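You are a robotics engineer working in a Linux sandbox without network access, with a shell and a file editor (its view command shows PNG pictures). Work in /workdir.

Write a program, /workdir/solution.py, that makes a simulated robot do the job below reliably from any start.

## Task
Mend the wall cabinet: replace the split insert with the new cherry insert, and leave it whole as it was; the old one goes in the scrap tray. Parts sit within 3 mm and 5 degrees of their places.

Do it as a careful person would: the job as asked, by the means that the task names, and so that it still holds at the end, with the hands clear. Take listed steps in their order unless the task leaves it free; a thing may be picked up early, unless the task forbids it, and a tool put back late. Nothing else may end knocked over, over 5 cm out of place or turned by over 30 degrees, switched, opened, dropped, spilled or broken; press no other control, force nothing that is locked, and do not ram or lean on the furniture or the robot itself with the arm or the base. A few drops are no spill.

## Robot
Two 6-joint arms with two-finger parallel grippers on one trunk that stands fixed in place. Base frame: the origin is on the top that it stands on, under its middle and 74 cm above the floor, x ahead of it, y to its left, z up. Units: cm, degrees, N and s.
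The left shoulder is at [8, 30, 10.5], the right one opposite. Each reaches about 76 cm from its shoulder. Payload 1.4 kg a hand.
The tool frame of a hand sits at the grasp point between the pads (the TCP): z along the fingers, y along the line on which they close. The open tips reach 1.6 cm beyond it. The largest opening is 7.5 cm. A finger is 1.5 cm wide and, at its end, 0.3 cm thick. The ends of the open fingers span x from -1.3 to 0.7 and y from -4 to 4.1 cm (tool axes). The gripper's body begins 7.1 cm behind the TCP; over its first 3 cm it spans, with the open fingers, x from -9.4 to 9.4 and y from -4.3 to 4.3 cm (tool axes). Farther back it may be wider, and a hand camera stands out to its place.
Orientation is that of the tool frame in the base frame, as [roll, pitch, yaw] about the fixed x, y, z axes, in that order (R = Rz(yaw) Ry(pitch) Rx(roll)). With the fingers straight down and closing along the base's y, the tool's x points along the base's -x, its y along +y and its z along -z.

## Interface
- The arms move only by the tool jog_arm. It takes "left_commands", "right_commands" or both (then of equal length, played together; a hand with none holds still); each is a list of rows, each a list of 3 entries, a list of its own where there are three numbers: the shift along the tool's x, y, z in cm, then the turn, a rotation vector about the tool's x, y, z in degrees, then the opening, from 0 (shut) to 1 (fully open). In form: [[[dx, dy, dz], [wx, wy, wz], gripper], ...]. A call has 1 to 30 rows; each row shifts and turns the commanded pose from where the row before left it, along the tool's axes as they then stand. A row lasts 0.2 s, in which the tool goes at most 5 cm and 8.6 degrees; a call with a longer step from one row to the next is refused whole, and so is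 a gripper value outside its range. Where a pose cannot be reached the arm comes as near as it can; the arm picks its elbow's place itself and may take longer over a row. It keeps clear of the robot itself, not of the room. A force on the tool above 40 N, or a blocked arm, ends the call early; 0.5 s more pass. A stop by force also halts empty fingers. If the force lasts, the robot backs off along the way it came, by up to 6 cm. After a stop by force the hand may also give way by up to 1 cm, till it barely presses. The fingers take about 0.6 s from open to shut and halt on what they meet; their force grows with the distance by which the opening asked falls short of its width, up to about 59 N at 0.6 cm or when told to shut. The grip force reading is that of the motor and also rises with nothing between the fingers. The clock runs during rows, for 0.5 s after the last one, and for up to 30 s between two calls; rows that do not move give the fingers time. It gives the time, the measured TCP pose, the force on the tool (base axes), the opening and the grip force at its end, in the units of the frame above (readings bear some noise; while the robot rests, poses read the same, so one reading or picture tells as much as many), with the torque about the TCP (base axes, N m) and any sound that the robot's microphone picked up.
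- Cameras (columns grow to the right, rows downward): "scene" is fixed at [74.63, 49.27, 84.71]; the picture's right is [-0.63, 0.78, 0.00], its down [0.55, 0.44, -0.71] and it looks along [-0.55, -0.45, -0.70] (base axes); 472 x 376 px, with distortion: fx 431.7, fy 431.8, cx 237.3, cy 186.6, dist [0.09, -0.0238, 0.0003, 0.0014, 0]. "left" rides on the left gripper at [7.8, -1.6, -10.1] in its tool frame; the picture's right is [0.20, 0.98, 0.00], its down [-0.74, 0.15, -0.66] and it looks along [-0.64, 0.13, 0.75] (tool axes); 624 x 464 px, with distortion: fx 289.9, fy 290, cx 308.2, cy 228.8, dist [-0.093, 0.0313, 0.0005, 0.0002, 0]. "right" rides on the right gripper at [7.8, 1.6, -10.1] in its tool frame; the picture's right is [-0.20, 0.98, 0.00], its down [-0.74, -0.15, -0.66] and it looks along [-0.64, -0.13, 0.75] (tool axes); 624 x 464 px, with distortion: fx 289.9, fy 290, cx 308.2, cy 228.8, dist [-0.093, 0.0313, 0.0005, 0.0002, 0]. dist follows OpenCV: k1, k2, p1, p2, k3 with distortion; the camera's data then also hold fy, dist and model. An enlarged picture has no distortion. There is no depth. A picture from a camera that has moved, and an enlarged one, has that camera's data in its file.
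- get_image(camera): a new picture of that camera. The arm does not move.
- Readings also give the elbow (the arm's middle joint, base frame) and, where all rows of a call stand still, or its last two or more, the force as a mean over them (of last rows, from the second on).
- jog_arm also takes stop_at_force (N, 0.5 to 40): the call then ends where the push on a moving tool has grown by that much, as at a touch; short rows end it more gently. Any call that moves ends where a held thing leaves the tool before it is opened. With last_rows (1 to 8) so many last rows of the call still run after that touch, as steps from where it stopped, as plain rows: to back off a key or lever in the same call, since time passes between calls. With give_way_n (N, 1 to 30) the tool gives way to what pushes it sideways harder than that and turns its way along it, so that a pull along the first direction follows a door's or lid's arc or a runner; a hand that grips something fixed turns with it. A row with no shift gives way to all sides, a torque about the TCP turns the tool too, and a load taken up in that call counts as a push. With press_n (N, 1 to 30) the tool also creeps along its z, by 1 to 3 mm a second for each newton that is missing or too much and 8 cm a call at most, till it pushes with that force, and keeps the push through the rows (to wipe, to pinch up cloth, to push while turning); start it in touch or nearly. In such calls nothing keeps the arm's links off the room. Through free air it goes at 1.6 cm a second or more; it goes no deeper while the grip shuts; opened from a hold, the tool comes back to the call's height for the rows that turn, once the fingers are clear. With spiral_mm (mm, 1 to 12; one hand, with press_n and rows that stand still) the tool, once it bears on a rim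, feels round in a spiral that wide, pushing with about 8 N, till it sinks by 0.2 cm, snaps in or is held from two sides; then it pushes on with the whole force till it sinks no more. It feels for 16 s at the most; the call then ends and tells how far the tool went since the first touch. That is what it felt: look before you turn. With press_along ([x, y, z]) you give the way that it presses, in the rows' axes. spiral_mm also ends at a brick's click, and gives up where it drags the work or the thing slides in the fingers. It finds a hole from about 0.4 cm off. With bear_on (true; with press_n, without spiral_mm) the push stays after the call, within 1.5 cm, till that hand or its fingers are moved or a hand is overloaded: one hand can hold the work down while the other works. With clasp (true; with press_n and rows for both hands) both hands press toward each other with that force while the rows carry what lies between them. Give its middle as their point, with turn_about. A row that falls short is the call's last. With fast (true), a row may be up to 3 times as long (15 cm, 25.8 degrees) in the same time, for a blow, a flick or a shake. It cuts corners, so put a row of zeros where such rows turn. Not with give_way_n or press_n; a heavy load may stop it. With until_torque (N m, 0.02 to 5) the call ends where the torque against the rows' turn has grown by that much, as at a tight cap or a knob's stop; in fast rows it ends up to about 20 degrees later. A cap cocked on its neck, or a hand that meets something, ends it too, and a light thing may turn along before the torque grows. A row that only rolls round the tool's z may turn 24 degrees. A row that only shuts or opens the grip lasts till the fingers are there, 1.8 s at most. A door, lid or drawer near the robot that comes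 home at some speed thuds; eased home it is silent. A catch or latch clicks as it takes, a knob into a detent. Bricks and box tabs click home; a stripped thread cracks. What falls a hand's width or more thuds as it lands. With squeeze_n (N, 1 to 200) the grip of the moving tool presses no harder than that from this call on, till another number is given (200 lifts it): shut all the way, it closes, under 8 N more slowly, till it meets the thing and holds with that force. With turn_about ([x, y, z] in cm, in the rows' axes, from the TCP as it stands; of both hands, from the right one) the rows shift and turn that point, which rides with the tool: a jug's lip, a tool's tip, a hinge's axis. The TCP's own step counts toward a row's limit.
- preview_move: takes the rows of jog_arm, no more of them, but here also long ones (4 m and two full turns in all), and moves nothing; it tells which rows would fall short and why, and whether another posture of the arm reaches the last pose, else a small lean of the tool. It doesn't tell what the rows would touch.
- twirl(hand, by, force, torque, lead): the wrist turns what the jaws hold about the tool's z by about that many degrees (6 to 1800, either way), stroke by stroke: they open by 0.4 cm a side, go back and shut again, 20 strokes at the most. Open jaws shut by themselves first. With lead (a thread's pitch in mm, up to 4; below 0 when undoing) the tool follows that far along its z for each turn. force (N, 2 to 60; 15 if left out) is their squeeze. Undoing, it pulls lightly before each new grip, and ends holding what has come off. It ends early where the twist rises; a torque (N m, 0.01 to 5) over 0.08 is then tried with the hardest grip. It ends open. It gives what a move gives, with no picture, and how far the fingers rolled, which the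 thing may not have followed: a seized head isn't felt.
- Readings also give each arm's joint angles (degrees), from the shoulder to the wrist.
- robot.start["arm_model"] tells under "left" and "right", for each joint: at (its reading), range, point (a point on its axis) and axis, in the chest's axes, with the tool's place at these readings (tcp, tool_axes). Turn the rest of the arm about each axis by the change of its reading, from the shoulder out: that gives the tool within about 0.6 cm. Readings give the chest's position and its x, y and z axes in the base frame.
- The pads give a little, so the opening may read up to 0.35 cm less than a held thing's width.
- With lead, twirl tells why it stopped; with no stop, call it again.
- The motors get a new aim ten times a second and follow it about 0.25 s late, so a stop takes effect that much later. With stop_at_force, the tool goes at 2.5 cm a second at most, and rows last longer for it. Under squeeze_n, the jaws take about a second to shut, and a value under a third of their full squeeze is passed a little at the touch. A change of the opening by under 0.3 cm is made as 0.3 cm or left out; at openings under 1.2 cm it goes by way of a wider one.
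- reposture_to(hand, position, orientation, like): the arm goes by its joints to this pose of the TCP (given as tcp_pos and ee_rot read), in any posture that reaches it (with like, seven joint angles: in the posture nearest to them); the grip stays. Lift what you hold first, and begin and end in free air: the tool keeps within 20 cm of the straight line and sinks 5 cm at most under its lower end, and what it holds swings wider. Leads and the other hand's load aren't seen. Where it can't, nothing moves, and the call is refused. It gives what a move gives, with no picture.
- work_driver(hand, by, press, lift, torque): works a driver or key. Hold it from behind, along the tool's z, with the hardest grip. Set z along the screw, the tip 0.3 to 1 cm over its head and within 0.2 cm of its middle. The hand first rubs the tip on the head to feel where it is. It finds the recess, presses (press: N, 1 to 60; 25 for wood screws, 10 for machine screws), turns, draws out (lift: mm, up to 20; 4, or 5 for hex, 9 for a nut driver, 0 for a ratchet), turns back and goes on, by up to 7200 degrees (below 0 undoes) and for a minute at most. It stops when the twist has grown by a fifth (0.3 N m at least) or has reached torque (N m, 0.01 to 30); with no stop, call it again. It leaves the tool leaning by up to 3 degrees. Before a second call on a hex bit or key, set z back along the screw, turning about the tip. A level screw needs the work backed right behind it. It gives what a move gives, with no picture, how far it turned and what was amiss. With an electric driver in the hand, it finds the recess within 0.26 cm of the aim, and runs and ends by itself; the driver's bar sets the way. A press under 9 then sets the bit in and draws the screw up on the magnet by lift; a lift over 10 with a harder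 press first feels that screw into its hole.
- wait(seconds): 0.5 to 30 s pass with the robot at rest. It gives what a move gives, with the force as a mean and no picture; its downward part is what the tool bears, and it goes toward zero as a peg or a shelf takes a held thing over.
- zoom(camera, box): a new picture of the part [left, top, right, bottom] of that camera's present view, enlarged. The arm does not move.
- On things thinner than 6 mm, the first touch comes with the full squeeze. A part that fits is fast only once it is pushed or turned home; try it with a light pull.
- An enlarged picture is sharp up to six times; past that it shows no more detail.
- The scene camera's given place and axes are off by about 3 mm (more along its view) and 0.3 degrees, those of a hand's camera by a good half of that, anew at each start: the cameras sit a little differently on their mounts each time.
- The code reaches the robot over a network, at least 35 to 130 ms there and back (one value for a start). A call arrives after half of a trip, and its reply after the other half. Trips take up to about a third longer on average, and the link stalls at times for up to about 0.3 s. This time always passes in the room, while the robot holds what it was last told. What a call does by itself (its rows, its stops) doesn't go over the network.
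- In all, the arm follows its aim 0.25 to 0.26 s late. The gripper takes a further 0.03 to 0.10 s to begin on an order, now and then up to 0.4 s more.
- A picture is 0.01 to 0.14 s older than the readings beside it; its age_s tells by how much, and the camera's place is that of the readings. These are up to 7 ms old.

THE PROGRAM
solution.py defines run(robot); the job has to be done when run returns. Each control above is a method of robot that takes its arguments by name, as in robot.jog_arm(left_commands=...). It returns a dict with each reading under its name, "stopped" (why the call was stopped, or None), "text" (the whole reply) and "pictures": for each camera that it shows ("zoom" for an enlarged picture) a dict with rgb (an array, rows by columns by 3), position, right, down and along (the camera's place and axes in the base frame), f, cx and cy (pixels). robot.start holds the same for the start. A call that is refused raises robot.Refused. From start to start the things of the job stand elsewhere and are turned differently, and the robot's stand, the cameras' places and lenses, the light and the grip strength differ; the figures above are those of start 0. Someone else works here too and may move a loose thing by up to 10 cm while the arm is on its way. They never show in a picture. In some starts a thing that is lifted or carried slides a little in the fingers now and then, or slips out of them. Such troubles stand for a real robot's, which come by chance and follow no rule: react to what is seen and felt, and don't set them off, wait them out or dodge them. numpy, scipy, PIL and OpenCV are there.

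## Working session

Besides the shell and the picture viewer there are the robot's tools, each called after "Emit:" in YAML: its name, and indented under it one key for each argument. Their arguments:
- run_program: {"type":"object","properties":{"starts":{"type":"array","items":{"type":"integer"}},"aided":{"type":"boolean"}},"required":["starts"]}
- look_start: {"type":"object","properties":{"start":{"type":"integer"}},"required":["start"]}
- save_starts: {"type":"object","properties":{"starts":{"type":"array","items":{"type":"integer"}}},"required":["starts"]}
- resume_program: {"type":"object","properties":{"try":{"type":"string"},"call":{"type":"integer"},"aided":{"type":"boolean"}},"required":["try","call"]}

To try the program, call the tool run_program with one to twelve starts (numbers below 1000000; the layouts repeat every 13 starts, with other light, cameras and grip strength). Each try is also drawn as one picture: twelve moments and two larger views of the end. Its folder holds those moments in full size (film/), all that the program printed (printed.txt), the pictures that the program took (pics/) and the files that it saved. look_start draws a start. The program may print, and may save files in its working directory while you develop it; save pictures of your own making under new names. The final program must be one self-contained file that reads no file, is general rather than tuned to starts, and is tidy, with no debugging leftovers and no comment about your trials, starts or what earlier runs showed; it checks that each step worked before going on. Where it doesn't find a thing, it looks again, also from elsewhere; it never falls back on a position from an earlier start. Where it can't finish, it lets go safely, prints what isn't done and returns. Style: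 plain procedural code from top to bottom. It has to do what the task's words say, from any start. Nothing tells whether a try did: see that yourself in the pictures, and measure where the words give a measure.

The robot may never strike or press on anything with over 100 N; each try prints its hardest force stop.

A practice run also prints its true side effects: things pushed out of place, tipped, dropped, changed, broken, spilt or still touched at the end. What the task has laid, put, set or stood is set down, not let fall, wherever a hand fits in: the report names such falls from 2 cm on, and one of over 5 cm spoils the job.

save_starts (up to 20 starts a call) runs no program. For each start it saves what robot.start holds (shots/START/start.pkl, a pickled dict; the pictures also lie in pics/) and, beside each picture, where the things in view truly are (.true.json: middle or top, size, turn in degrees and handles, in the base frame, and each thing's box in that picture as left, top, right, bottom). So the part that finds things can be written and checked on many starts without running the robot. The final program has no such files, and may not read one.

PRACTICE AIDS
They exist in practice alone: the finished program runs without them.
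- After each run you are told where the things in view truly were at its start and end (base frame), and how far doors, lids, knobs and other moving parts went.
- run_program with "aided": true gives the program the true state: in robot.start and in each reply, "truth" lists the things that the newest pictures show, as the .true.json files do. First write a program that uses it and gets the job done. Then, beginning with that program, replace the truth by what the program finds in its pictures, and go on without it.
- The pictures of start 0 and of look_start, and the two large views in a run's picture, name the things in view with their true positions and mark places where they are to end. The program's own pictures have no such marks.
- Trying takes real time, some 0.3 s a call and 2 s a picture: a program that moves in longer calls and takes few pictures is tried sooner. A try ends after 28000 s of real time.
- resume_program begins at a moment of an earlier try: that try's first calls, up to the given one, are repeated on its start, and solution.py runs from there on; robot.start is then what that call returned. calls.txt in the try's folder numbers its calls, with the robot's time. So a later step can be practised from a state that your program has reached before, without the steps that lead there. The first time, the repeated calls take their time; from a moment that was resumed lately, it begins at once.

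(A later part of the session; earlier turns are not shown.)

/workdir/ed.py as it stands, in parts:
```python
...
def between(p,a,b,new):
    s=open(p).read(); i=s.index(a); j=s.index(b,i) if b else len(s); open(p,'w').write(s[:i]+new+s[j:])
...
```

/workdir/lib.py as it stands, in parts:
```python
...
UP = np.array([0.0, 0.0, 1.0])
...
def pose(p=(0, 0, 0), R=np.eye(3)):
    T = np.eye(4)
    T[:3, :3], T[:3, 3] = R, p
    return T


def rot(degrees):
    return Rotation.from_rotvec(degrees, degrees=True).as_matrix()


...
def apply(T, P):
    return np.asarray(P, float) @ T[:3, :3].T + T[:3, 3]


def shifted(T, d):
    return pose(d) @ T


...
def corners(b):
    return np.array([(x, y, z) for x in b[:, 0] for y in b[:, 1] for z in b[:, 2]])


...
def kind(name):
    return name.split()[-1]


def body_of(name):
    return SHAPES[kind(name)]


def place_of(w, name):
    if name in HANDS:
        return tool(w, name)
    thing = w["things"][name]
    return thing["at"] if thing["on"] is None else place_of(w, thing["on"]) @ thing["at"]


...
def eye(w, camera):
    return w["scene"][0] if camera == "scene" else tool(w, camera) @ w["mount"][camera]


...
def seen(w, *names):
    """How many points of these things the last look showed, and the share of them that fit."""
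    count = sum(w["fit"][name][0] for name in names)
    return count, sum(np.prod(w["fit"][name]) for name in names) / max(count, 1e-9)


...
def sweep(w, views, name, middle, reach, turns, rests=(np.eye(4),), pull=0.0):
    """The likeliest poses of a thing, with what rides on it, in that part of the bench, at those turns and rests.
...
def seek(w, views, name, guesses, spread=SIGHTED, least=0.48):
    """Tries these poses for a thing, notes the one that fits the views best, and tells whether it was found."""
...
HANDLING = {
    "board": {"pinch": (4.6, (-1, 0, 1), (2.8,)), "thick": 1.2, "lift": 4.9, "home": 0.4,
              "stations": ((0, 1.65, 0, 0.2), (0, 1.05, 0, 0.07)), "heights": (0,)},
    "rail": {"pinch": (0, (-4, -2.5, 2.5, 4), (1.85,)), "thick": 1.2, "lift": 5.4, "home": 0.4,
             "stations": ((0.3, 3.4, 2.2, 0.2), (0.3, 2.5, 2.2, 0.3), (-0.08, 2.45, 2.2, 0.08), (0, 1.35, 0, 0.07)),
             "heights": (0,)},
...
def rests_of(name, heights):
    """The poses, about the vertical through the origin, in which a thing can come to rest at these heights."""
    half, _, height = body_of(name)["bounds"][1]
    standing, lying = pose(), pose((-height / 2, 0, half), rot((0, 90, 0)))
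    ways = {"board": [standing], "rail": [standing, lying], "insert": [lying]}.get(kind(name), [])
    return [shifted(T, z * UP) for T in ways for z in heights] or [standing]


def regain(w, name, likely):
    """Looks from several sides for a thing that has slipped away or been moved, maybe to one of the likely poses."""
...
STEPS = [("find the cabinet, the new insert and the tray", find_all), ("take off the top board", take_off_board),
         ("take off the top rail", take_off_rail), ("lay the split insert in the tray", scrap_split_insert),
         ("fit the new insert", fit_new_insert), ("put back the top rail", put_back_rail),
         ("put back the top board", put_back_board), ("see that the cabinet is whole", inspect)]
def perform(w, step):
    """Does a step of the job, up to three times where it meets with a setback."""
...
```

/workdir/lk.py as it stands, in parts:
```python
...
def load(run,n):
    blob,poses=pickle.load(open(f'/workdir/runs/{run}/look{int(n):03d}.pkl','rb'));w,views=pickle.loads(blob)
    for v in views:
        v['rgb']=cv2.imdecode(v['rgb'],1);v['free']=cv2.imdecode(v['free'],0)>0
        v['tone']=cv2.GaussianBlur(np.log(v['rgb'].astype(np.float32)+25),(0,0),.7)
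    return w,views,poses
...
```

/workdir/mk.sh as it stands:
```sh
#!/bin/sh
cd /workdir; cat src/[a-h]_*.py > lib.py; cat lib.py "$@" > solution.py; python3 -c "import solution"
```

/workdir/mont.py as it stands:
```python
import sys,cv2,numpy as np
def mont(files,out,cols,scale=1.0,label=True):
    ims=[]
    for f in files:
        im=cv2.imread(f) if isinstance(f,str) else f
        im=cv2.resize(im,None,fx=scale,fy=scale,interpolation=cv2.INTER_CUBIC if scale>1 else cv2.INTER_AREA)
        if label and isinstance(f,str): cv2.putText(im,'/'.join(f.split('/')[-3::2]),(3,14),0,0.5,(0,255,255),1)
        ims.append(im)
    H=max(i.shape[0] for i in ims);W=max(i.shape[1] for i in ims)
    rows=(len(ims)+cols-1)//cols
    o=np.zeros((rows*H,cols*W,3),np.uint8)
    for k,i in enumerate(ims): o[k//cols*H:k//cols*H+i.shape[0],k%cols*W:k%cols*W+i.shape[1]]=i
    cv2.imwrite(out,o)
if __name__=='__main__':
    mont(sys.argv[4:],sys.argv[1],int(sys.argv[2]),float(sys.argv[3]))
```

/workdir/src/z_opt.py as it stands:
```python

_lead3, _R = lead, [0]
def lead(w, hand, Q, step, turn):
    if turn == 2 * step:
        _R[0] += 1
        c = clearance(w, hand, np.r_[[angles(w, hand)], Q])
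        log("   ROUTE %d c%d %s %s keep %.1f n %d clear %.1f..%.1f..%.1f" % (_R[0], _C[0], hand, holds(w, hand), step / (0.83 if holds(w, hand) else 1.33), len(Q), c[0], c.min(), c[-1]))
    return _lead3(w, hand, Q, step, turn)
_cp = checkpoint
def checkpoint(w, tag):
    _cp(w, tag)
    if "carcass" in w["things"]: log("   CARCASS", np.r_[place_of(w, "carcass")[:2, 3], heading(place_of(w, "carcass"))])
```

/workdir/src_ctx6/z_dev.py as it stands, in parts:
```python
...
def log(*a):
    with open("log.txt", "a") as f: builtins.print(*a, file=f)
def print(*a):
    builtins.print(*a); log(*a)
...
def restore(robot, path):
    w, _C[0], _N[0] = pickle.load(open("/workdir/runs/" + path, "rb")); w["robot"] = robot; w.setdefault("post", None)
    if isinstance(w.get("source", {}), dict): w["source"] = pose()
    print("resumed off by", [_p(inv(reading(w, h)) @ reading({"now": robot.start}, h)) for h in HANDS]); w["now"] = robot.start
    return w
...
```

```bash
cd /workdir && sed -n 41,260p src/c_vision.py; ls runs/*/look5*.pkl | sed 's/runs.//;s/.look/:/;s/.pkl//' | tr '\n' ' '
```

```text
def prepare(picture, mount=None, opening=0.0):
    """A picture freed of distortion, with a mask of what the hand's own fingers leave free."""
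    rgb, f, c = picture["rgb"], picture["f"], np.array([picture["cx"], picture["cy"]])
    free = np.ones(rgb.shape[:2], np.uint8)
    if np.any(picture.get("dist", 0)):
        pad = 30 if picture["dist"][0] < 0 else 0
        K = np.array([[f, 0, c[0]], [0, picture.get("fy", f), c[1]], [0, 0, 1]])
        c = c + pad
        maps = cv2.initUndistortRectifyMap(K, np.array(picture["dist"], float), None,
                                           np.array([[f, 0, c[0]], [0, f, c[1]], [0, 0, 1]]),
                                           (rgb.shape[1] + 2 * pad, rgb.shape[0] + 2 * pad), cv2.CV_32FC1)
        rgb = cv2.remap(rgb, *maps, cv2.INTER_CUBIC, borderMode=cv2.BORDER_REPLICATE)
        free = cv2.remap(free, *maps, cv2.INTER_NEAREST)
    view = {"rgb": rgb, "f": f, "c": c}
    if mount is not None:
        for part in hand_hulls(opening):
            outline = cv2.convexHull(project(view, apply(inv(mount), part)).astype(np.int32))
            cv2.fillConvexPoly(free, outline, 0)
    view["free"] = cv2.erode(free, np.ones((7, 7), np.uint8), borderValue=0) > 0
    view["tone"] = cv2.GaussianBlur(np.log(rgb.astype(np.float32) + 25), (0, 0), 0.7)
    return view


def hand_hulls(opening):
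    """Corners of the two fingers and of the gripper's body, in the tool's frame."""
    g = opening / 2
    finger = np.array([(0.3, 0, 1.7), (-1.3, 0, 1.7), (0.3, 0.35, 1.7), (-1.3, 0.35, 1.7), (0.7, 0, -5.0),
                       (0.7, 2.3, -4.6), (0.7, 2.3, -6.8), (0.7, 0, -6.8), (-9.4, 0, -6.8), (-9.4, 0, -5.2)])
    body = np.array([(x, y, z) for x in (0.7, -9) for y in (-4.8, 4.8) for z in (-6.0, -9.5)])
    return [(finger + (0, g, 0)) * (1, s, 1) for s in (-1, 1)] + [body]


def project(view, P):
    return view["c"] + view["f"] * P[..., :2] / np.maximum(P[..., 2:], 0.3)


def hidden(P, lens, solids, balls):
    """Which points are cut off from the lens by the placed boxes or by the balls."""
    cut = np.zeros(len(P), bool)
    for T, boxes in solids:
        A = apply(inv(T), P)
        D = apply(inv(T), lens) - A
        D = np.where(np.abs(D) < 1e-9, 1e-9, D)[:, None]
        t0, t1 = (boxes[:, 0] - A[:, None]) / D, (boxes[:, 1] - A[:, None]) / D
        cut |= (np.maximum(np.minimum(t0, t1).max(2), 0) < np.minimum(np.maximum(t0, t1).min(2), 1)).any(1)
    if balls is not None:
        D = lens - P
        V = balls[0] - P[:, None]
        t = np.clip(np.einsum("nkj,nj->nk", V, D) / (D * D).sum(1)[:, None], 0, 1)
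        cut |= (norm(V - t[..., None] * D[:, None], axis=2) < balls[1]).any(1)
    return cut


def in_view(view, uv):
    col, row = np.round(uv[..., 0]).astype(int), np.round(uv[..., 1]).astype(int)
    rows, cols = view["free"].shape
    within = (col >= 0) & (col < cols) & (row >= 0) & (row < rows)
    return within & view["free"][row.clip(0, rows - 1), col.clip(0, cols - 1)]


def visible(view, camera, T, body, solids):
    """Indices of the body's crease points that the view shows."""
    P = apply(inv(camera) @ T, body["points"])
    k = np.flatnonzero((P[:, 2] > 2) & in_view(view, project(view, P)))
    lifted = apply(T, body["points"][k] + 0.02 * body["out"][k])
    return k[~hidden(lifted, camera[:3, 3], solids, view.get("balls"))]


def outline(view, M, points, along):
    """Points in the camera's frame and in the picture, their edges' normals there, and the edges' foreshortening."""
    P = apply(M, points)
    uv = project(view, P)
    d = project(view, P + 0.01 * along @ M[:3, :3].T) - uv
    length = norm(d, axis=1) + 1e-9
    return P, uv, np.c_[-d[:, 1], d[:, 0]] / length[:, None], 100 * length


def edge_offsets(view, uv, normal, reach):
    """How far along its normal the likeliest edge of the picture lies from each point, and its strength."""
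    s = np.arange(-np.ceil(reach) - 1.5, np.ceil(reach) + 1.6, 0.5)
    tangent = np.c_[normal[:, 1], -normal[:, 0]]
    profile = 0
    for t in (-2, -1, 0, 1, 2):
        grid = ((uv + t * tangent)[:, None] + s[None, :, None] * normal[:, None]).astype(np.float32)
        profile = profile + cv2.remap(view["tone"], grid[..., 0], grid[..., 1], cv2.INTER_CUBIC,
                                      borderMode=cv2.BORDER_REPLICATE) / 5
    g = norm(profile[:, 2:] - profile[:, :-2], axis=2)
    s = s[2:-2]
    peak = (g[:, 1:-1] >= g[:, :-2]) & (g[:, 1:-1] > g[:, 2:])
    merit = peak * g[:, 1:-1] / (g[:, 1:-1] + 0.12) * np.exp(-0.5 * (s / (0.6 * reach)) ** 2)
    k, n = merit.argmax(1), np.arange(len(uv))
    a, b, c = g[n, k], g[n, k + 1], g[n, k + 2]
    return s[k] + 0.25 * np.clip((a - c) / (a - 2 * b + c - 1e-9), -1, 1), b * peak[n, k]


def edge_maps(view, blur):
    """Edge strength of the picture for twelve directions, softened by blur pixels."""
    if ("maps", blur) not in view:
        gx, gy = (cv2.Sobel(view["tone"], cv2.CV_32F, 1 - k, k) / 8 for k in (0, 1))
        maps = []
        for a in np.radians(np.arange(12) * 15):
            across = norm(gx * np.cos(a) + gy * np.sin(a), axis=2)
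            lengthwise = norm(gy * np.cos(a) - gx * np.sin(a), axis=2)
            g = np.maximum(across - 2 * lengthwise - 0.01, 0).astype(np.float32)
            g = g / (g + 0.06)
            size = int(blur) * 2 + 1
            g = cv2.dilate(cv2.GaussianBlur(g, (0, 0), 0.8), cv2.getStructuringElement(cv2.MORPH_ELLIPSE, (size, size)))
            maps.append((255 * cv2.GaussianBlur(g, (0, 0), 0.5 + blur / 2)).astype(np.uint8))
        view["maps", blur] = np.array(maps)
    return view["maps", blur]


def match(view, M, points, along, blur):
    """For each of many poses in the camera's frame: the mean edge strength under the points."""
    maps, scores = edge_maps(view, blur), []
    both = np.r_[points, points + 0.05 * along].T.astype(np.float32)
    for k in range(0, len(M), 500):
        part = M[k:k + 500].astype(np.float32)
        uv = project(view, (part[:, :3, :3] @ both + part[:, :3, 3:]).transpose(0, 2, 1))
        uv, d = uv[:, :len(points)], uv[:, len(points):] - uv[:, :len(points)]
        turn = np.round(np.arctan2(d[..., 0], -d[..., 1]) * (12 / np.pi)).astype(int) % 12
        col = np.round(uv[..., 0]).astype(int).clip(0, maps.shape[2] - 1)
        row = np.round(uv[..., 1]).astype(int).clip(0, maps.shape[1] - 1)
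        scores.append(np.where(in_view(view, uv), maps[turn, row, col] / 255, 0.1).mean(1))
    return np.concatenate(scores)


def adjust(poses, views, bodies, links, reaches=(6, 4, 3, 2, 2, 1.5)):
    """Fits the poses of cameras and bodies to the edges in the views.

    A link (a, b, Z, spread) says that b lies at Z in a's frame, or in the base frame where a is None.
    Gives the poses, their covariances and, for each view and body, the points seen and the share that fit.
    """
    poses = dict(poses)
    at = {name: slice(6 * k, 6 * k + 6) for k, name in enumerate(poses)}
    size = 6 * len(poses)
    for reach in reaches:
        solids = [(poses[name], body["boxes"]) for name, body in bodies.items()]
        found, support = [], {}
        for number, view in enumerate(views):
            camera = poses[view["camera"]]
            for name, body in bodies.items():
                k = visible(view, camera, poses[name], body, solids)
                support[number, name] = (0, 0.0)
                if len(k) > 3:
                    P, uv, normal, scale = outline(view, inv(camera) @ poses[name], body["points"][k], body["along"][k])
                    offset, strength = edge_offsets(view, uv, normal, reach * view.get("wide", 1.0))
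                    worth = np.minimum(0.45 * scale / 4, 1.5) * np.where(body["convex"][k], 1.0, 0.4)
                    weight = worth * strength ** 2 / (strength ** 2 + 0.06 ** 2)
                    found.append((view, name, body["points"][k], uv + offset[:, None] * normal, normal, weight))
                    near = np.abs(offset) < 1.0 * view.get("wide", 1.0)
                    support[number, name] = (worth.sum(), (weight * near).sum() / worth.sum())
        for _ in range(3):
            H, g = np.zeros((size, size)), np.zeros(size)
            for view, name, points, target, normal, weight in found:
                M = inv(poses[view["camera"]]) @ poses[name]
                P = apply(M, points)
                r = ((project(view, P) - target) * normal).sum(1)
                G = np.c_[normal, -(normal * P[:, :2]).sum(1) / P[:, 2]] * (view["f"] / P[:, 2:])
                J = np.zeros((len(P), size))
                J[:, at[view["camera"]]] = -np.c_[G, np.radians(np.cross(P, G))]
                J[:, at[name]] = np.c_[G @ M[:3, :3], np.radians(np.cross(points, G @ M[:3, :3]))]
                wide = view.get("wide", 1.0)
                W = weight / (1 + (r / (0.3 * reach * wide)) ** 2) ** 2 / (1.2 * wide) ** 2
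                H += J.T @ (J * W[:, None])
                g += J.T @ (W * r)
            for a, b, Z, spread in links:
                root = np.diag(1 / np.array(spread, float)) if np.ndim(spread) == 1 else inv(np.linalg.cholesky(spread))
                M = poses[b] if a is None else inv(poses[a]) @ poses[b]
                J = np.zeros((6, size))
                J[:, at[b]] = root
                if a is not None:
                    J[:, at[a]] = -root @ carry(M)
                H += J.T @ J
                g += J.T @ root @ untwist(inv(Z) @ M)
            d = -np.linalg.solve(H, g)
            poses = {name: T @ twist(d[at[name]]) for name, T in poses.items()}
    C = inv(H)
    return poses, {(a, b): C[at[a], at[b]] for a in poses for b in poses}, support


def carry(M):
    """Turns a small twist of a frame into the twist of a frame that rides at M in it."""
    R = M[:3, :3].T
    A = np.zeros((6, 6))
    A[:3, :3] = A[3:, 3:] = R
    A[:3, 3:] = np.radians(R @ np.cross(np.eye(3), M[:3, 3]).T)
    return A


def draw(rng, spread, count):
    """Random twists with that spread (sizes or a covariance), the null twist first."""
    root = np.diag(spread) if np.ndim(spread) == 1 else np.linalg.cholesky(spread)
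    V = rng.normal(size=(count, 6)) @ root.T
    V[0] = 0
    return V


def search(score, spread, blurs=(8, 4, 2, 1), count=4000, keep=3):
    """The few distinct twists within about that spread that score best, refined from coarse to fine."""
    rng = np.random.default_rng(2)
    V, scale = draw(rng, spread, count), 0.3
    for blur in blurs:
        V = V[np.argsort(-score(V, blur))]
        heads = V[:60] if blur != blurs[-1] else V[:1]
        if blur != blurs[-1]:
            V = np.r_[heads, np.repeat(heads, 30, 0) + scale * draw(rng, spread, 30 * len(heads))]
            scale *= 0.55
    root = np.diag(spread) if np.ndim(spread) == 1 else np.linalg.cholesky(spread)
    best = []
    for v in V[:300]:
        if len(best) < keep and all(norm(np.linalg.solve(root, v - u)) > 0.5 for u in best):
            best.append(v)
    return best


def thin(count, most):
    """At most so many of that many indices, well mixed."""
    return np.random.default_rng(3).permutation(count)[:most]
023_start300:501 023_start301:501 023_start301:502 023_start301:503 023_start301:504 023_start302:501 023_start302:502 023_start302:503 024_start304:501 024_start304:502 024_start304:503 024_start304:504 024_start304:505 024_start304:506 024_start304:507 024_start304:508 024_start305:501 024_start306:501 024_start306:502 024_start306:503 024_start309:501 024_start309:502 024_start309:503 024_start309:504 024_start309:505 024_start309:506 024_start309:507 024_start309:508 024_start309:509 024_start309:510 025_start310:501 025_start311:501 025_start311:502 025_start311:503 025_start311:504 025_start312:501 025_start312:502 025_start312:503 025_start312:504 025_start312:505 025_start312:506 025_start312:507 025_start313:501 025_start313:502 025_start313:503 025_start313:504 025_start313:505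 025_start313:506 026_start314:501 026_start314:502 026_start314:503 026_start315:501 026_start315:502 026_start315:503 026_start315:504 026_start316:501 026_start316:502 026_start317:501 026_start317:502 027_start318:501 027_start318:502 027_start319:501 027_start319:502 027_start320:501 027_start320:502 027_start320:503 027_start320:504 027_start320:505 027_start320:506 027_start320:507 027_start320:508 027_start320:509 027_start321:501 027_start321:502 027_start321:503 027_start321:504 027_start321:505 027_start321:506 031_start413:501 031_start414:501 031_start419:501 031_start422:501 031_start422:502 031_start422:503 031_start422:504 
```

```bash
cd /workdir && export OMP_NUM_THREADS=1 && cat lk.py | head -30 && python lk.py 031_start422 501 502 503 504 && cat > t_tilt.py <<'E'
import sys,time,lib as S,lk,numpy as np
np.set_printoptions(precision=2,suppress=True,linewidth=200)
def rests(name,heights):
    half,_,height=S.body_of(name)["bounds"][1]
    lying=S.pose((-height/2,0,half),S.rot((0,90,0)))
    out=[]
    for v in [(0,0,0)]+[(s*a,0,0) for s in (-1,1) for a in (12,24,36,48)]+[(0,s*a,0) for s in (-1,1) for a in (15,30,45)]:
        T=S.pose(R=S.rot(v))@lying
        low=S.apply(T,S.corners(S.body_of(name)['bounds']))[:,2].min()
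        out+=[S.shifted(T,(z-low)*S.UP) for z in heights]
    return out
for a in sys.argv[1:]:
    run,n=a.split(':'); w,views,poses=lk.load(run,n); name,*args=w['args']
    args[3]=rests(name,(0,1.3))
    t=time.time(); G=S.sweep(w,views,name,*args); t1=time.time()-t
    mid=S.body_of(name)['bounds'].mean(0)
    print([np.r_[S.apply(T,mid),np.degrees(np.arccos(abs(T[2,0])))].round(1).tolist() for T in G])
    ok=S.seek(w,views,name,G,S.FALLEN,0.62)
    print(a,name,ok,ok and (S.apply(S.place_of(w,name),mid),S.seen(w,name)),'%.0fs %.0fs'%(t1,time.time()-t),flush=True)
E
./mk.sh; timeout 550 python t_tilt.py 031_start422:501 031_start422:502 031_start422:504
```

```text
"""lk.py run look... [-o] : montage of a look's views (with -o: overlay)"""
import sys,pickle,cv2,numpy as np,lib as S,dbg
from mont import mont
def load(run,n):
    blob,poses=pickle.load(open(f'/workdir/runs/{run}/look{int(n):03d}.pkl','rb'));w,views=pickle.loads(blob)
    for v in views:
        v['rgb']=cv2.imdecode(v['rgb'],1);v['free']=cv2.imdecode(v['free'],0)>0
        v['tone']=cv2.GaussianBlur(np.log(v['rgb'].astype(np.float32)+25),(0,0),.7)
    return w,views,poses
def over(w,v,poses,scale):
    im=cv2.resize(v['rgb'][:,:,::-1],None,fx=scale,fy=scale,interpolation=cv2.INTER_CUBIC)
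    bodies={n:S.body_of(n) for n,t in w['things'].items()};solids=[(poses[n],b['boxes']) for n,b in bodies.items()];cam=poses[v['camera']]
    for n,b in bodies.items():
        c={'carcass':(0,255,0),'board':(255,0,255),'rail':(255,128,0),'insert':(0,0,255)}.get(S.kind(n),(0,255,255))
        k=S.visible(v,cam,poses[n],b,solids)
        for u in (S.project(v,S.apply(S.inv(cam)@poses[n],b['points'][k]))+.5)*scale-.5: cv2.circle(im,tuple((u*16).astype(int)),12,c,-1,cv2.LINE_AA,4)
    return im
if __name__=='__main__':
    a=[x for x in sys.argv[1:] if x[0]!='-'];ims=[];run=a[0]
    for n in a[1:]:
        if '_' in n: run=n;continue
        n,_,sel=n.partition(':');w,views,poses=load(run,n)
        for i,v in enumerate(views):
            if sel and str(i) not in sel: continue
            s=min(660/v['rgb'].shape[1],520/v['rgb'].shape[0])
            ims.append(over(w,v,poses,s) if '-o' in sys.argv else cv2.resize(v['rgb'][:,:,::-1],None,fx=s,fy=s,interpolation=cv2.INTER_CUBIC))
    mont(ims,'/workdir/v/m.png',min(3,len(ims)) if len(ims)!=4 else 2)
[[24.1, 22.7, 3.8, 24.0], [24.3, 23.1, 3.8, 24.0], [25.6, 23.0, 1.5, 0.0], [25.5, 22.9, 1.1, 15.0], [23.4, 20.5, 1.5, 0.0]]
031_start422:501 left insert True (array([24.75, 22.75,  4.43]), (np.float64(268.659157106368), np.float64(0.7259583238220018))) 14s 27s
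[[24.8, 22.0, 3.8, 24.0], [24.7, 22.2, 3.8, 24.0], [25.4, 22.7, 4.8, 36.0], [24.2, 21.3, 2.5, 24.0], [24.9, 23.7, 3.8, 24.0]]
031_start422:502 left insert True (array([24.89, 22.8 ,  4.63]), (np.float64(331.2755615127964), np.float64(0.6916477329795918))) 13s 27s
[[16.4, 20.2, 1.5, 0.0], [23.9, 22.8, 3.8, 24.0], [24.8, 22.5, 4.8, 36.0], [25.3, 23.2, 3.8, 24.0], [17.0, 20.3, 2.7, 12.0]]
031_start422:504 left insert True (array([25.25, 22.68,  4.76]), (np.float64(240.87185986876506), np.float64(0.7274164999650591))) 38s 55s
```

View /workdir/v/m.png

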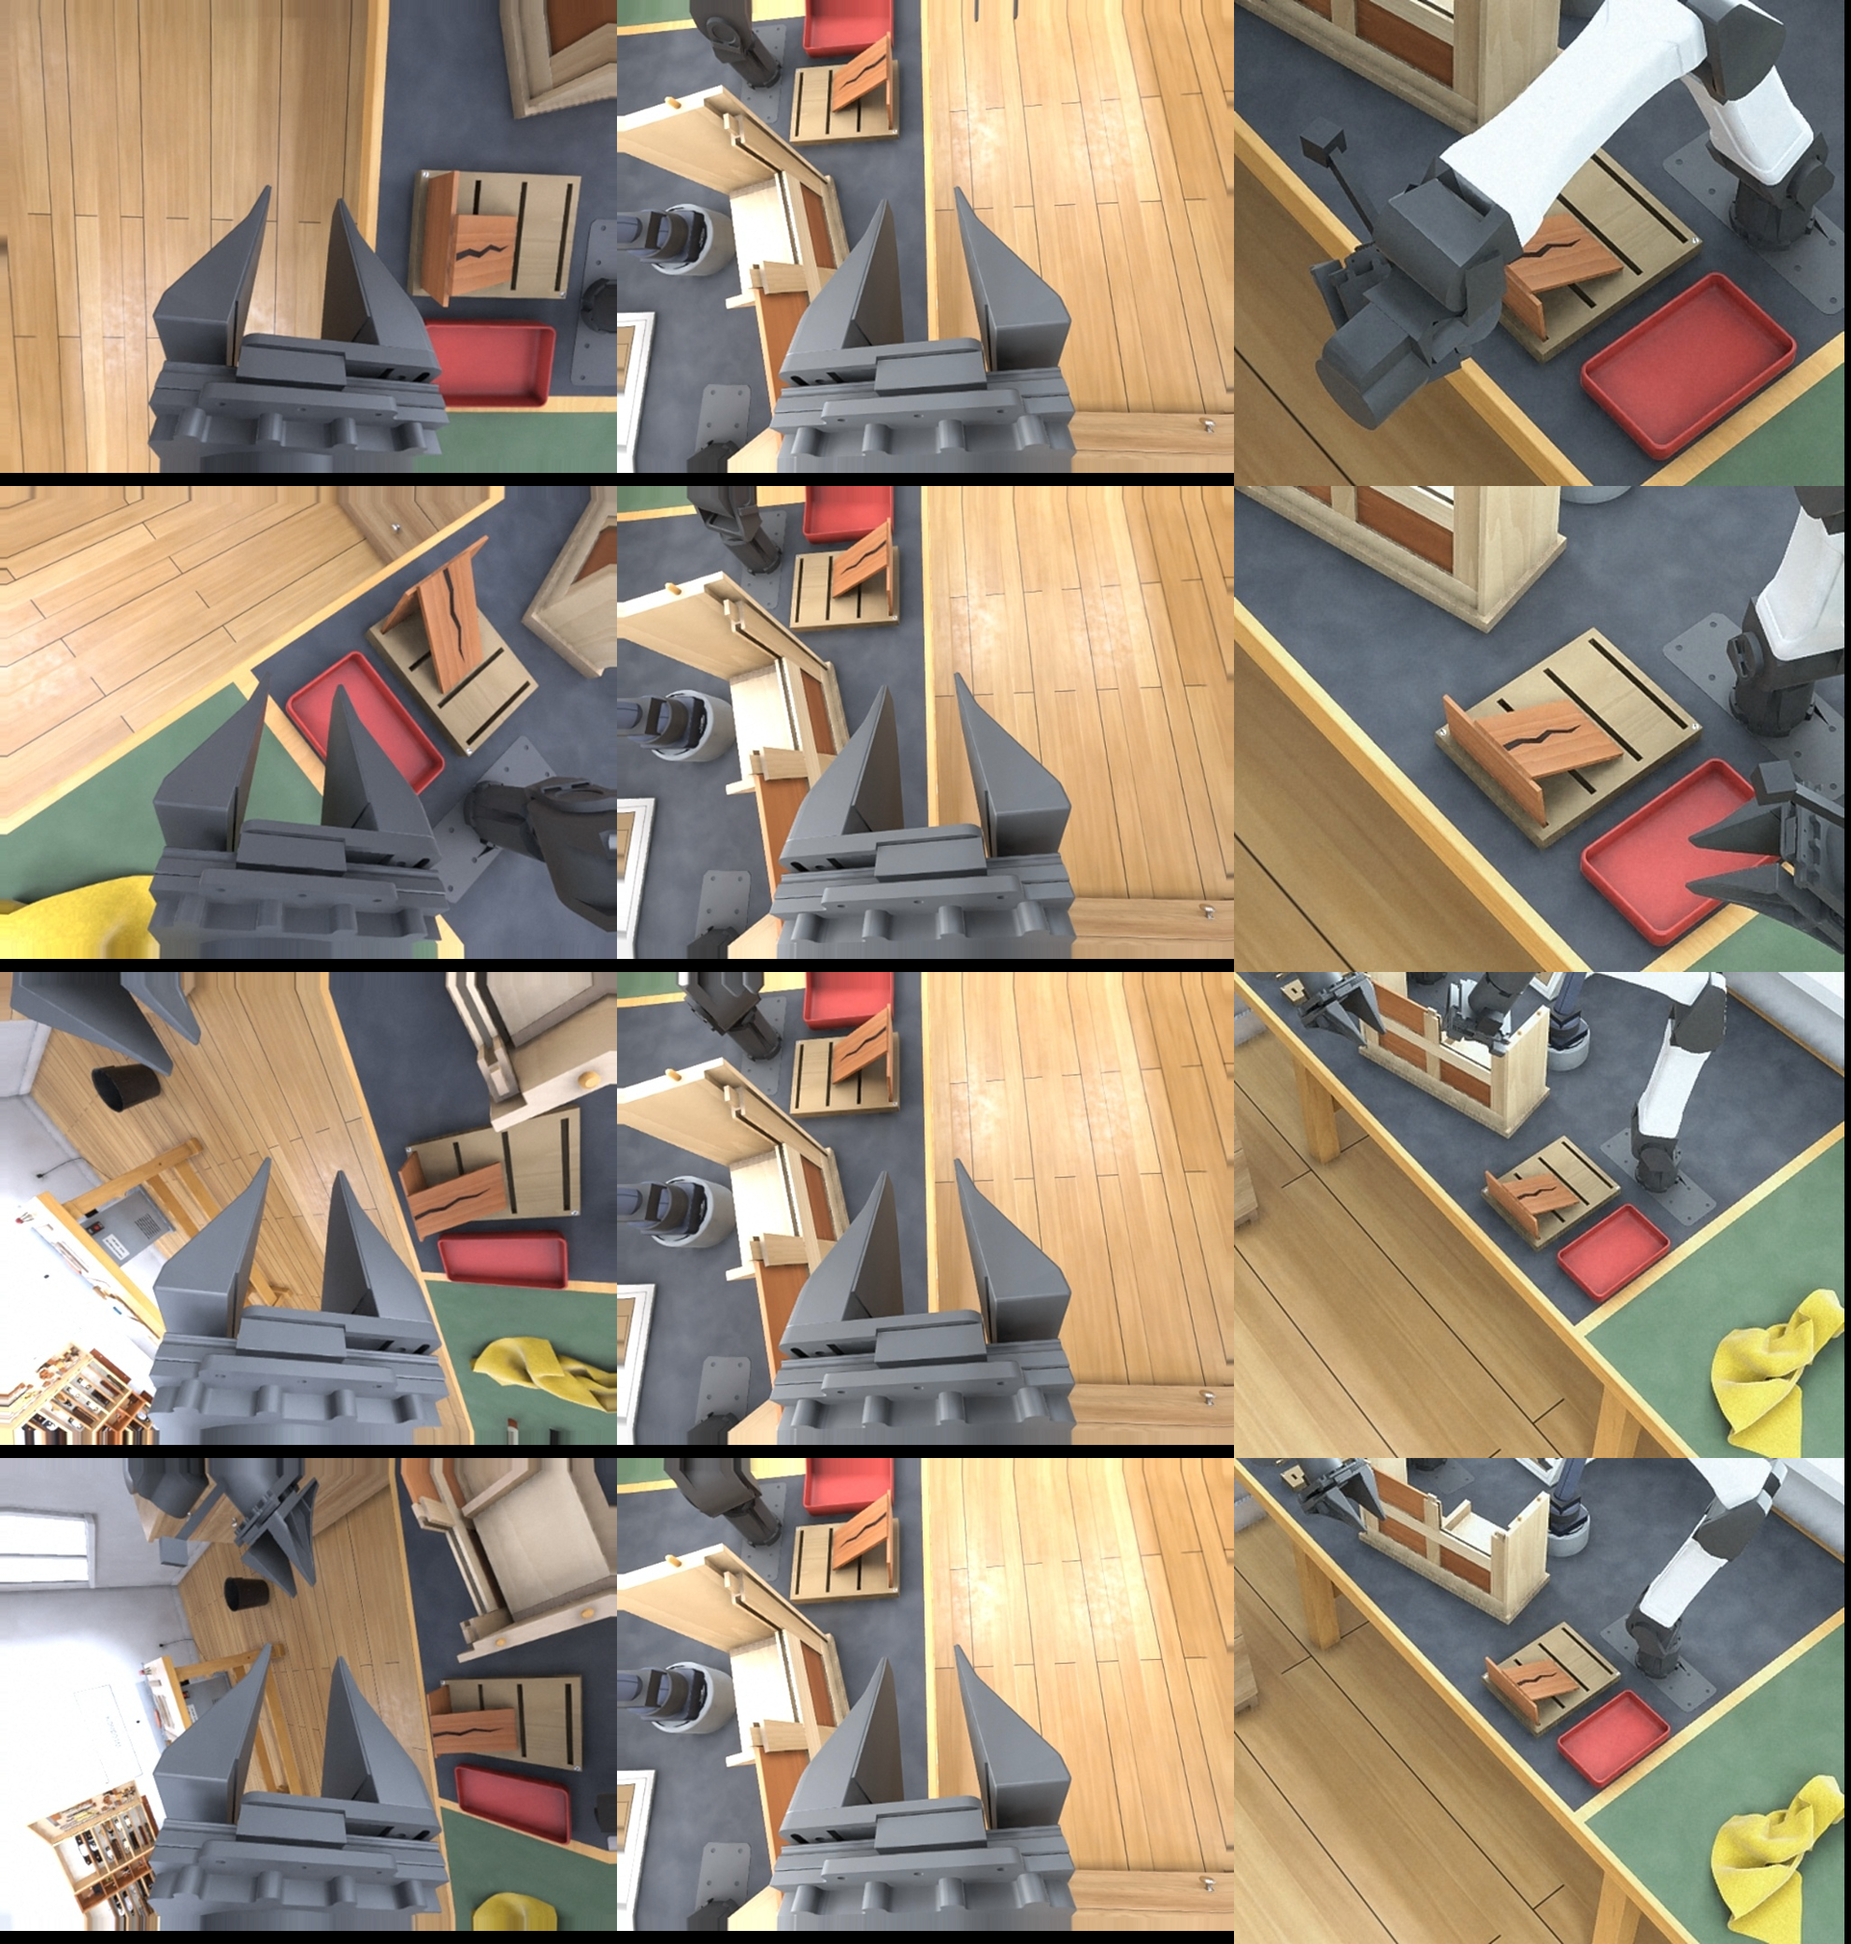

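```bash
cd /workdir && python - <<'E'
from ed import *
between(R,'def rests_of(','def regain(','''def rests_of(name, heights):
    """The poses, about the vertical through the origin, in which a thing can come to rest at these heights."""
    if kind(name) not in HANDLING:
        return [pose()]
    bounds = body_of(name)["bounds"]
    slants = [(a, 0, 0) for a in range(-48, 49, 12)] + [(0, a, 0) for a in (-45, -30, -15, 15, 30, 45)]
    lying = rot((0, 90, 0))
    turns = {"board": [np.eye(3)], "rail": [np.eye(3), lying], "insert": rot(slants) @ lying}[kind(name)]
    centred = [pose(R=R) @ pose(-bounds.mean(0)) for R in turns]
    return [shifted(T, (z - apply(T, corners(bounds))[:, 2].min()) * UP) for T in centred for z in heights]


''')
E
cp src/z_opt.py z_route.py; cat z_route.py > src/z_opt.py; cat >> src/z_opt.py <<'E'
def run(robot):
    w = restore(robot, "031_start422/cp_end.pkl")
    try:
        regain(w, "left insert", [])
        for number, (title, step) in enumerate(STEPS):
            if number in (3, 4): checkpoint(w, number); perform(w, step)
    except Exception as e:
        print("FAILED", repr(e)); log(traceback.format_exc()); checkpoint(w, "end")
E
./mk.sh src/z_dev.py src/z_opt.py; grep -n "def mind_groove" -A22 src/e_find.py; grep -n "def turn_over" -A8 src/*.py;  grep -n "def observe" -A32 src/e_find.py; grep -n "def make_out" -A22 src/e_find.py
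```

```text
244:def mind_groove(w, name):
245-    """The rail's groove belongs below. Where the last look shows it on top, notes the rail the other way up."""
246-    wrong = name == "rail" and max(groove_depths(w, name), default=0) > 0.25
247-    if wrong:
248-        turn_over(w, name)
249-    return wrong
250-
251-
252-def make_out(w, name):
253-    """Where the last look fits this part badly, seeks it farther round in that look; tells whether it fits then."""
254-    (count, share), best = seen(w, name), None
255-    for spread in (SLID, SWUNG) if w["things"][name]["on"] in HANDS else (LEANING, SLID, FALLEN):
256-        if count > 30 and share < 0.62:
257-            doubt(w, name, spread)
258-            fit = interpret(w, w["views"])
259-            if tally(fit[2], w["views"], [name])[1] > share + 0.05:
260-                share, best = tally(fit[2], w["views"], [name])[1], fit
261-    if best:
262-        learn(w, w["views"], best)
263-    doubt(w, name, GRIPPED)
264-    return count < 30 or share > 0.42
src/e_find.py:225:def turn_over(w, name):
src/e_find.py-226-    """Notes a part the other way up, in the same space."""
src/e_find.py-227-    w["things"][name]["at"] = w["things"][name]["at"] @ pose(body_of(name)["bounds"][1] * UP, rot((0, 180, 0)))
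src/e_find.py-228-
src/e_find.py-229-
src/e_find.py-230-def groove_depths(w, name):
src/e_find.py-231-    """For each view that shows the rail's upper edge: how much darker its middle is than its two sides."""
src/e_find.py-232-    P = np.mgrid[-0.45:0.46:0.05, -13:13:0.25, 3.03:4].reshape(3, -1).T
src/e_find.py-233-    depths = []
210:def observe(w, name, views):
211-    """Learns from the views; where this thing does not fit them well, it is sought round about."""
212-    base, fit = base_of(w, name), interpret(w, views)
213-    count, share = tally(fit[2], views, riders(w, base))
214-    T = place_of(w, base)
215-    if count > 20 and share < 0.6 and w["things"][base]["on"] is None and upright(T):
216-        wider, rest = views + [take(w, "scene")], inv(flat(*T[:2, 3], heading(T))) @ T
217-        guesses = sweep(w, wider, base, T[:2, 3], (15, 15), heading(T) + np.arange(-45, 46, 5), [rest], 0.005)
218-        if seek(w, wider, base, guesses, least=max(share + 0.08, 0.48)):
219-            return
220-        if share < 0.3:
221-            raise Lost(base)
222-    learn(w, views, fit)
223-
224-
225-def turn_over(w, name):
226-    """Notes a part the other way up, in the same space."""
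227-    w["things"][name]["at"] = w["things"][name]["at"] @ pose(body_of(name)["bounds"][1] * UP, rot((0, 180, 0)))
228-
229-
230-def groove_depths(w, name):
231-    """For each view that shows the rail's upper edge: how much darker its middle is than its two sides."""
232-    P = np.mgrid[-0.45:0.46:0.05, -13:13:0.25, 3.03:4].reshape(3, -1).T
233-    depths = []
234-    for view in w["views"]:
235-        tones, shown = colours(w, view, apply(w["last"][name], P))
236-        sight = apply(inv(w["last"][name]) @ w["last"][view["camera"]], np.zeros(3)) - P.mean(0)
237-        shown = shown.reshape(19, -1).all(0)
238-        if shown.sum() > 15 and view["f"] * sight[2] / (sight @ sight) > 6:
239-            across = np.median(tones.mean(1).reshape(19, -1)[:, shown], axis=1)
240-            depths.append(min(across[:7].max(), across[-7:].max()) - across[4:-4].min())
241-    return depths
242-
252:def make_out(w, name):
253-    """Where the last look fits this part badly, seeks it farther round in that look; tells whether it fits then."""
254-    (count, share), best = seen(w, name), None
255-    for spread in (SLID, SWUNG) if w["things"][name]["on"] in HANDS else (LEANING, SLID, FALLEN):
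256-        if count > 30 and share < 0.62:
257-            doubt(w, name, spread)
258-            fit = interpret(w, w["views"])
259-            if tally(fit[2], w["views"], [name])[1] > share + 0.05:
260-                share, best = tally(fit[2], w["views"], [name])[1], fit
261-    if best:
262-        learn(w, w["views"], best)
263-    doubt(w, name, GRIPPED)
264-    return count < 30 or share > 0.42
```

Emit:
resume_program:
  try: "031_start422"
  call: 133

```text
start 422: the program ran to its end; ended at 705 s after 162 calls; force stops 0; side effects: none; picture: runs/032_start422/film.png
truly, at the start (base frame, cm): wall cabinet carcass middle [17.8, -7.3, 10.7], turned 104.0 degrees; long rail middle [22.3, -6.2, 2.2], turned 104.0 degrees; long rail middle [22.3, -6.2, 19.6], turned 104.0 degrees; tenoned rail middle [22.3, -6.2, 10.9], turned 104.0 degrees; long stile middle [25.6, -18.9, 10.9], turned -76.0 degrees; short muntin middle [22.3, -6.2, 6.6], turned 104.0 degrees; long stile middle [19.0, 6.6, 10.9], turned 104.0 degrees; short muntin middle [22.3, -6.2, 15.2], turned 104.0 degrees; cherry insert middle [23.9, -12.5, 6.5], turned 104.0 degrees; cherry insert middle [20.6, 0.2, 6.5], turned 104.0 degrees; cherry insert middle [23.9, -12.5, 15.1], turned 104.0 degrees; cherry insert middle [29.0, 22.2, 3.7], turned 90.0 degrees; cabinet top board middle [17.8, -7.3, 22.4], turned 104.0 degrees; split insert middle [20.6, 0.2, 15.1], turned 104.0 degrees; scrap tray top [21.7, 36.5, 0.4], turned 90.0 degrees; scrap tray middle [21.7, 36.5, 1.1], turned 90.0 degrees
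truly, at the end (base frame, cm): wall cabinet carcass middle [17.9, -7.4, 10.7], turned 105.0 degrees; long rail middle [22.3, -6.3, 2.2], turned 105.0 degrees; long rail middle [14.2, -52.7, 2.7], turned 10.0 degrees; tenoned rail middle [22.3, -6.3, 10.9], turned 105.0 degrees; long stile middle [25.6, -19.0, 10.9], turned -75.0 degrees; short muntin middle [22.3, -6.3, 6.6], turned 105.0 degrees; long stile middle [19.0, 6.5, 10.9], turned 103.0 degrees; short muntin middle [22.3, -6.3, 15.2], turned 106.0 degrees; cherry insert middle [24.0, -12.6, 6.5], turned 105.0 degrees; cherry insert middle [20.7, 0.1, 6.5], turned 105.0 degrees; cherry insert middle [24.0, -12.6, 15.1], turned 105.0 degrees; cherry insert middle [20.7, 0.0, 15.1], turned 105.0 degrees; shelf unit middle [15.6, -1.1, 5.8], turned 105.0 degrees; cabinet top board middle [14.4, -54.3, 1.9], turned 10.0 degrees; split insert middle [22.1, 36.2, 0.6], turned 174.0 degrees; scrap tray top [21.7, 36.6, 0.4], turned 90.0 degrees
resumed off by [array([-0.  , -0.04,  0.01, -0.  ,  0.  ,  0.  ]), array([ 0.01, -0.02, -0.01, -0.  ,  0.  , -0.  ])]
```

```bash
cd /workdir && export OMP_NUM_THREADS=1 OPENBLAS_NUM_THREADS=1 && ./mk.sh && cat > t_fall2.py <<'E'
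import sys,time,glob,lib as S,lk,numpy as np
from multiprocessing import Pool
np.set_printoptions(precision=1,suppress=True,linewidth=200)
def one(a):
    run,n=a.split(':'); w,views,poses=lk.load(run,n); name,*args=w['args']
    if S.kind(name)!='insert' or args[4]!=0.01: return None
    w.setdefault('source',S.pose())
    top=20.5 if max(T[2,3] for T in args[3])>10 else 0
    args[3]=S.rests_of(name,{0,1.3,top})
    t=time.time(); G=S.sweep(w,views,name,*args)
    ok=S.seek(w,views,name,G,S.FALLEN,0.5)
    T=S.place_of(w,name)
    return ' '.join(map(str,(a,name,args[1][0],ok and (S.apply(T,S.body_of(name)['bounds'].mean(0)),int(np.degrees(np.arccos(abs(T[2,0])))),round(float(S.seen(w,name)[1]),2)),[v[1:] for k,v in w['truth'].items() if ({'left insert':'split'}.get(name,'zzz')) in k],'%.0fs'%(time.time()-t))))
if __name__=='__main__':
    L=[p.split('/')[1]+':'+p[-7:-4] for p in sorted(glob.glob('runs/02[3-7]*/look50[12356].pkl'))]
    with Pool(2) as p:
        for r in p.imap(one,L):
            if r: print(r,flush=True)
E
timeout 570 python t_fall2.py
```

```text
023_start300:501 left insert 15 False [(75.1, 61.8, -73.8, 86.0, 90)] 22s
023_start301:502 new insert 15 False [] 28s
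024_start304:501 left insert 15 False [(17.7, -30.9, -73.8, 39.0, 90)] 29s
024_start304:502 left insert 15 False [(17.7, -30.9, -73.8, 39.0, 90)] 30s
024_start304:503 left insert 15 False [(17.7, -30.9, -73.8, 39.0, 90)] 29s
024_start304:505 left insert 15 False [(17.7, -30.9, -73.8, 39.0, 90)] 30s
024_start304:506 left insert 15 False [(17.7, -30.9, -73.8, 39.0, 90)] 30s
024_start306:503 new insert 15 (array([33.4, 13.3,  0.2]), 0, 0.92) [] 26s
024_start309:501 left insert 15 (array([22.8, 39.9,  1.8]), 12, 0.83) [(22.7, 40.4, 1.8, -89.0, 90)] 24s
024_start309:502 new insert 15 False [] 27s
024_start309:503 new insert 15 (array([26.9, 26.1,  1.3]), 25, 0.65) [] 28s
024_start309:505 new insert 15 False [] 27s
024_start309:506 new insert 15 False [] 26s
025_start311:503 new insert 15 (array([33. , 13.1,  0.3]), 0, 0.82) [] 32s
025_start312:501 left insert 15 False [(51.2, 51.7, -73.8, 8.0, 90)] 27s
025_start312:502 left insert 15 False [(51.2, 51.7, -73.8, 8.0, 90)] 30s
025_start312:503 left insert 30 False [(51.2, 51.7, -73.8, 8.0, 90)] 64s
025_start312:505 left insert 15 False [(51.2, 51.7, -73.8, 8.0, 90)] 30s
025_start312:506 left insert 30 False [(51.2, 51.7, -73.8, 8.0, 90)] 60s
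025_start313:502 left insert 15 (array([29.3, 15.8,  1.1]), 7, 0.93) [(29.5, 15.6, 1.0, 86.0, 91)] 39s
027_start318:502 new insert 15 (array([22. , 32.5,  1. ]), 3, 0.51) [] 27s
027_start319:501 new insert 15 False [] 33s
027_start321:503 new insert 15 False [] 40s
027_start321:505 new insert 30 False [] 79s
027_start321:506 new insert 30 False [] 82s
```

```bash
cd /workdir && python lk.py 023_start301 502:2 024_start309 503:2 505:2 027_start318 502:2 027_start319 501:2 027_start321 503:2 && for r in 023_start301 024_start309 027_start318 027_start319 027_start321; do echo $r; grep -h "INJECT\|regain\|FAILED\|DONE" runs/$r/log.txt | grep -v "File\|regain(w" | cut -c1-130; done
```

```text
023_start301
   INJECT drop board [ 30.48 -60.35  22.91  -9.86 -25.43 -90.54] c55
   regain ('board', array([ 24.58, -62.54,  -0.06,  -0.05,  -0.19, -89.03]), 'c64')
   INJECT drop new insert [28.88 17.18 11.81  3.91  1.65  2.84] c177
   regain ('new insert', array([29.83, 21.91,  0.01, -0.84, 14.03,  0.78]), 'c186')
   regain ('new insert', array([22.29, 22.58,  1.08,  0.42, 87.79,  0.59]), 'c199')
FAILED fit the new insert             ^^^^^^^^^^^^^^^^^^^^^^^^^^^^^^^^^^^^^^^^^^^^^^^^^^^^^^^^^^^^^^^^^^^^^^^^^^^^^^^^^^^^^^^^^^^^
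024_start309
   INJECT drop left insert [25.73 32.36 10.85 -1.36 14.1  54.64] c112
   regain ('left insert', array([19.39, 39.89,  1.72, -8.77, 89.64, -7.71]), 'c121')
   regain ('new insert', array([ 30.25,  26.44,  -0.21,   0.51, -88.13,  -0.65]), 'c134')
   regain ('new insert', array([ 30.21,  26.44,  -0.27,   0.53, -84.93,  -0.65]), 'c138')
   regain ('new insert', array([ 30.22,  26.42,  -0.23,   0.37, -82.71,  -0.27]), 'c142')
   regain ('new insert', array([ 30.28,  26.49,  -0.09,   0.49, -81.21,  -0.35]), 'c146')
   regain ('new insert', array([ 30.24,  26.51,  -0.15,   0.36, -79.91,  -0.32]), 'c150')
   regain ('new insert', array([ 30.28,  26.49,  -0.07,   0.15, -78.63,   0.22]), 'c154')
   regain ('new insert', array([ 30.3 ,  26.54,  -0.04,   0.27, -78.55,   0.14]), 'c162')
   regain ('new insert', array([ 30.26,  26.7 ,  -0.07,   0.24, -77.01,   0.07]), 'c175')
FAILED fit the new insert Trouble('the new insert could not be brought to its place')
027_start318
   INJECT drop board [17.23 -7.6  24.45 -0.74 -0.79 14.1 ] c50
   regain ('board', array([17.22, -7.61, 21.25,  0.03,  0.06, 14.09]), 'c59')
   INJECT drop rail [21.63 -6.38 22.57 -0.05  0.71 14.27] c108
   INJECT drop new insert [28.61 22.34  3.64 -0.05  0.15 -0.17] c175
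   regain ('new insert', array([28.66, 22.24,  0.42,  0.11,  0.2 , -0.08]), 'c185')
FAILED put back the top board Trouble('injected')
027_start319
   INJECT drop new insert [ 22.52   6.84  19.63   0.09   0.47 -17.28] c157
   regain ('new insert', array([ 22.54,   6.93,  11.67,  -0.11,   0.67, -16.97]), 'c167')
   INJECT drop rail [ 20.91   1.04  21.32   1.69  -0.43 -17.12] c197
   INJECT drop board [ 16.41   2.16  21.86  -0.29  -0.11 -17.39] c293
   regain ('board', array([ 16.33,   2.11,  20.46,  -0.04,   0.23, -17.17]), 'c301')
DONE
027_start321
   INJECT drop rail [ 19.5  -46.69   5.1   -0.01  -0.15 -89.51] c80
   regain ('rail', array([ 19.54, -46.67,   1.23,   0.29,   0.05, -89.45]), 'c90')
   INJECT drop left insert [20.19  5.68 20.48 -0.3   0.49 16.66] c108
   INJECT drop new insert [19.81  5.79 21.38 -0.02  0.6  15.96] c154
FAILED fit the new insert Trouble('the new insert was not found again')
```

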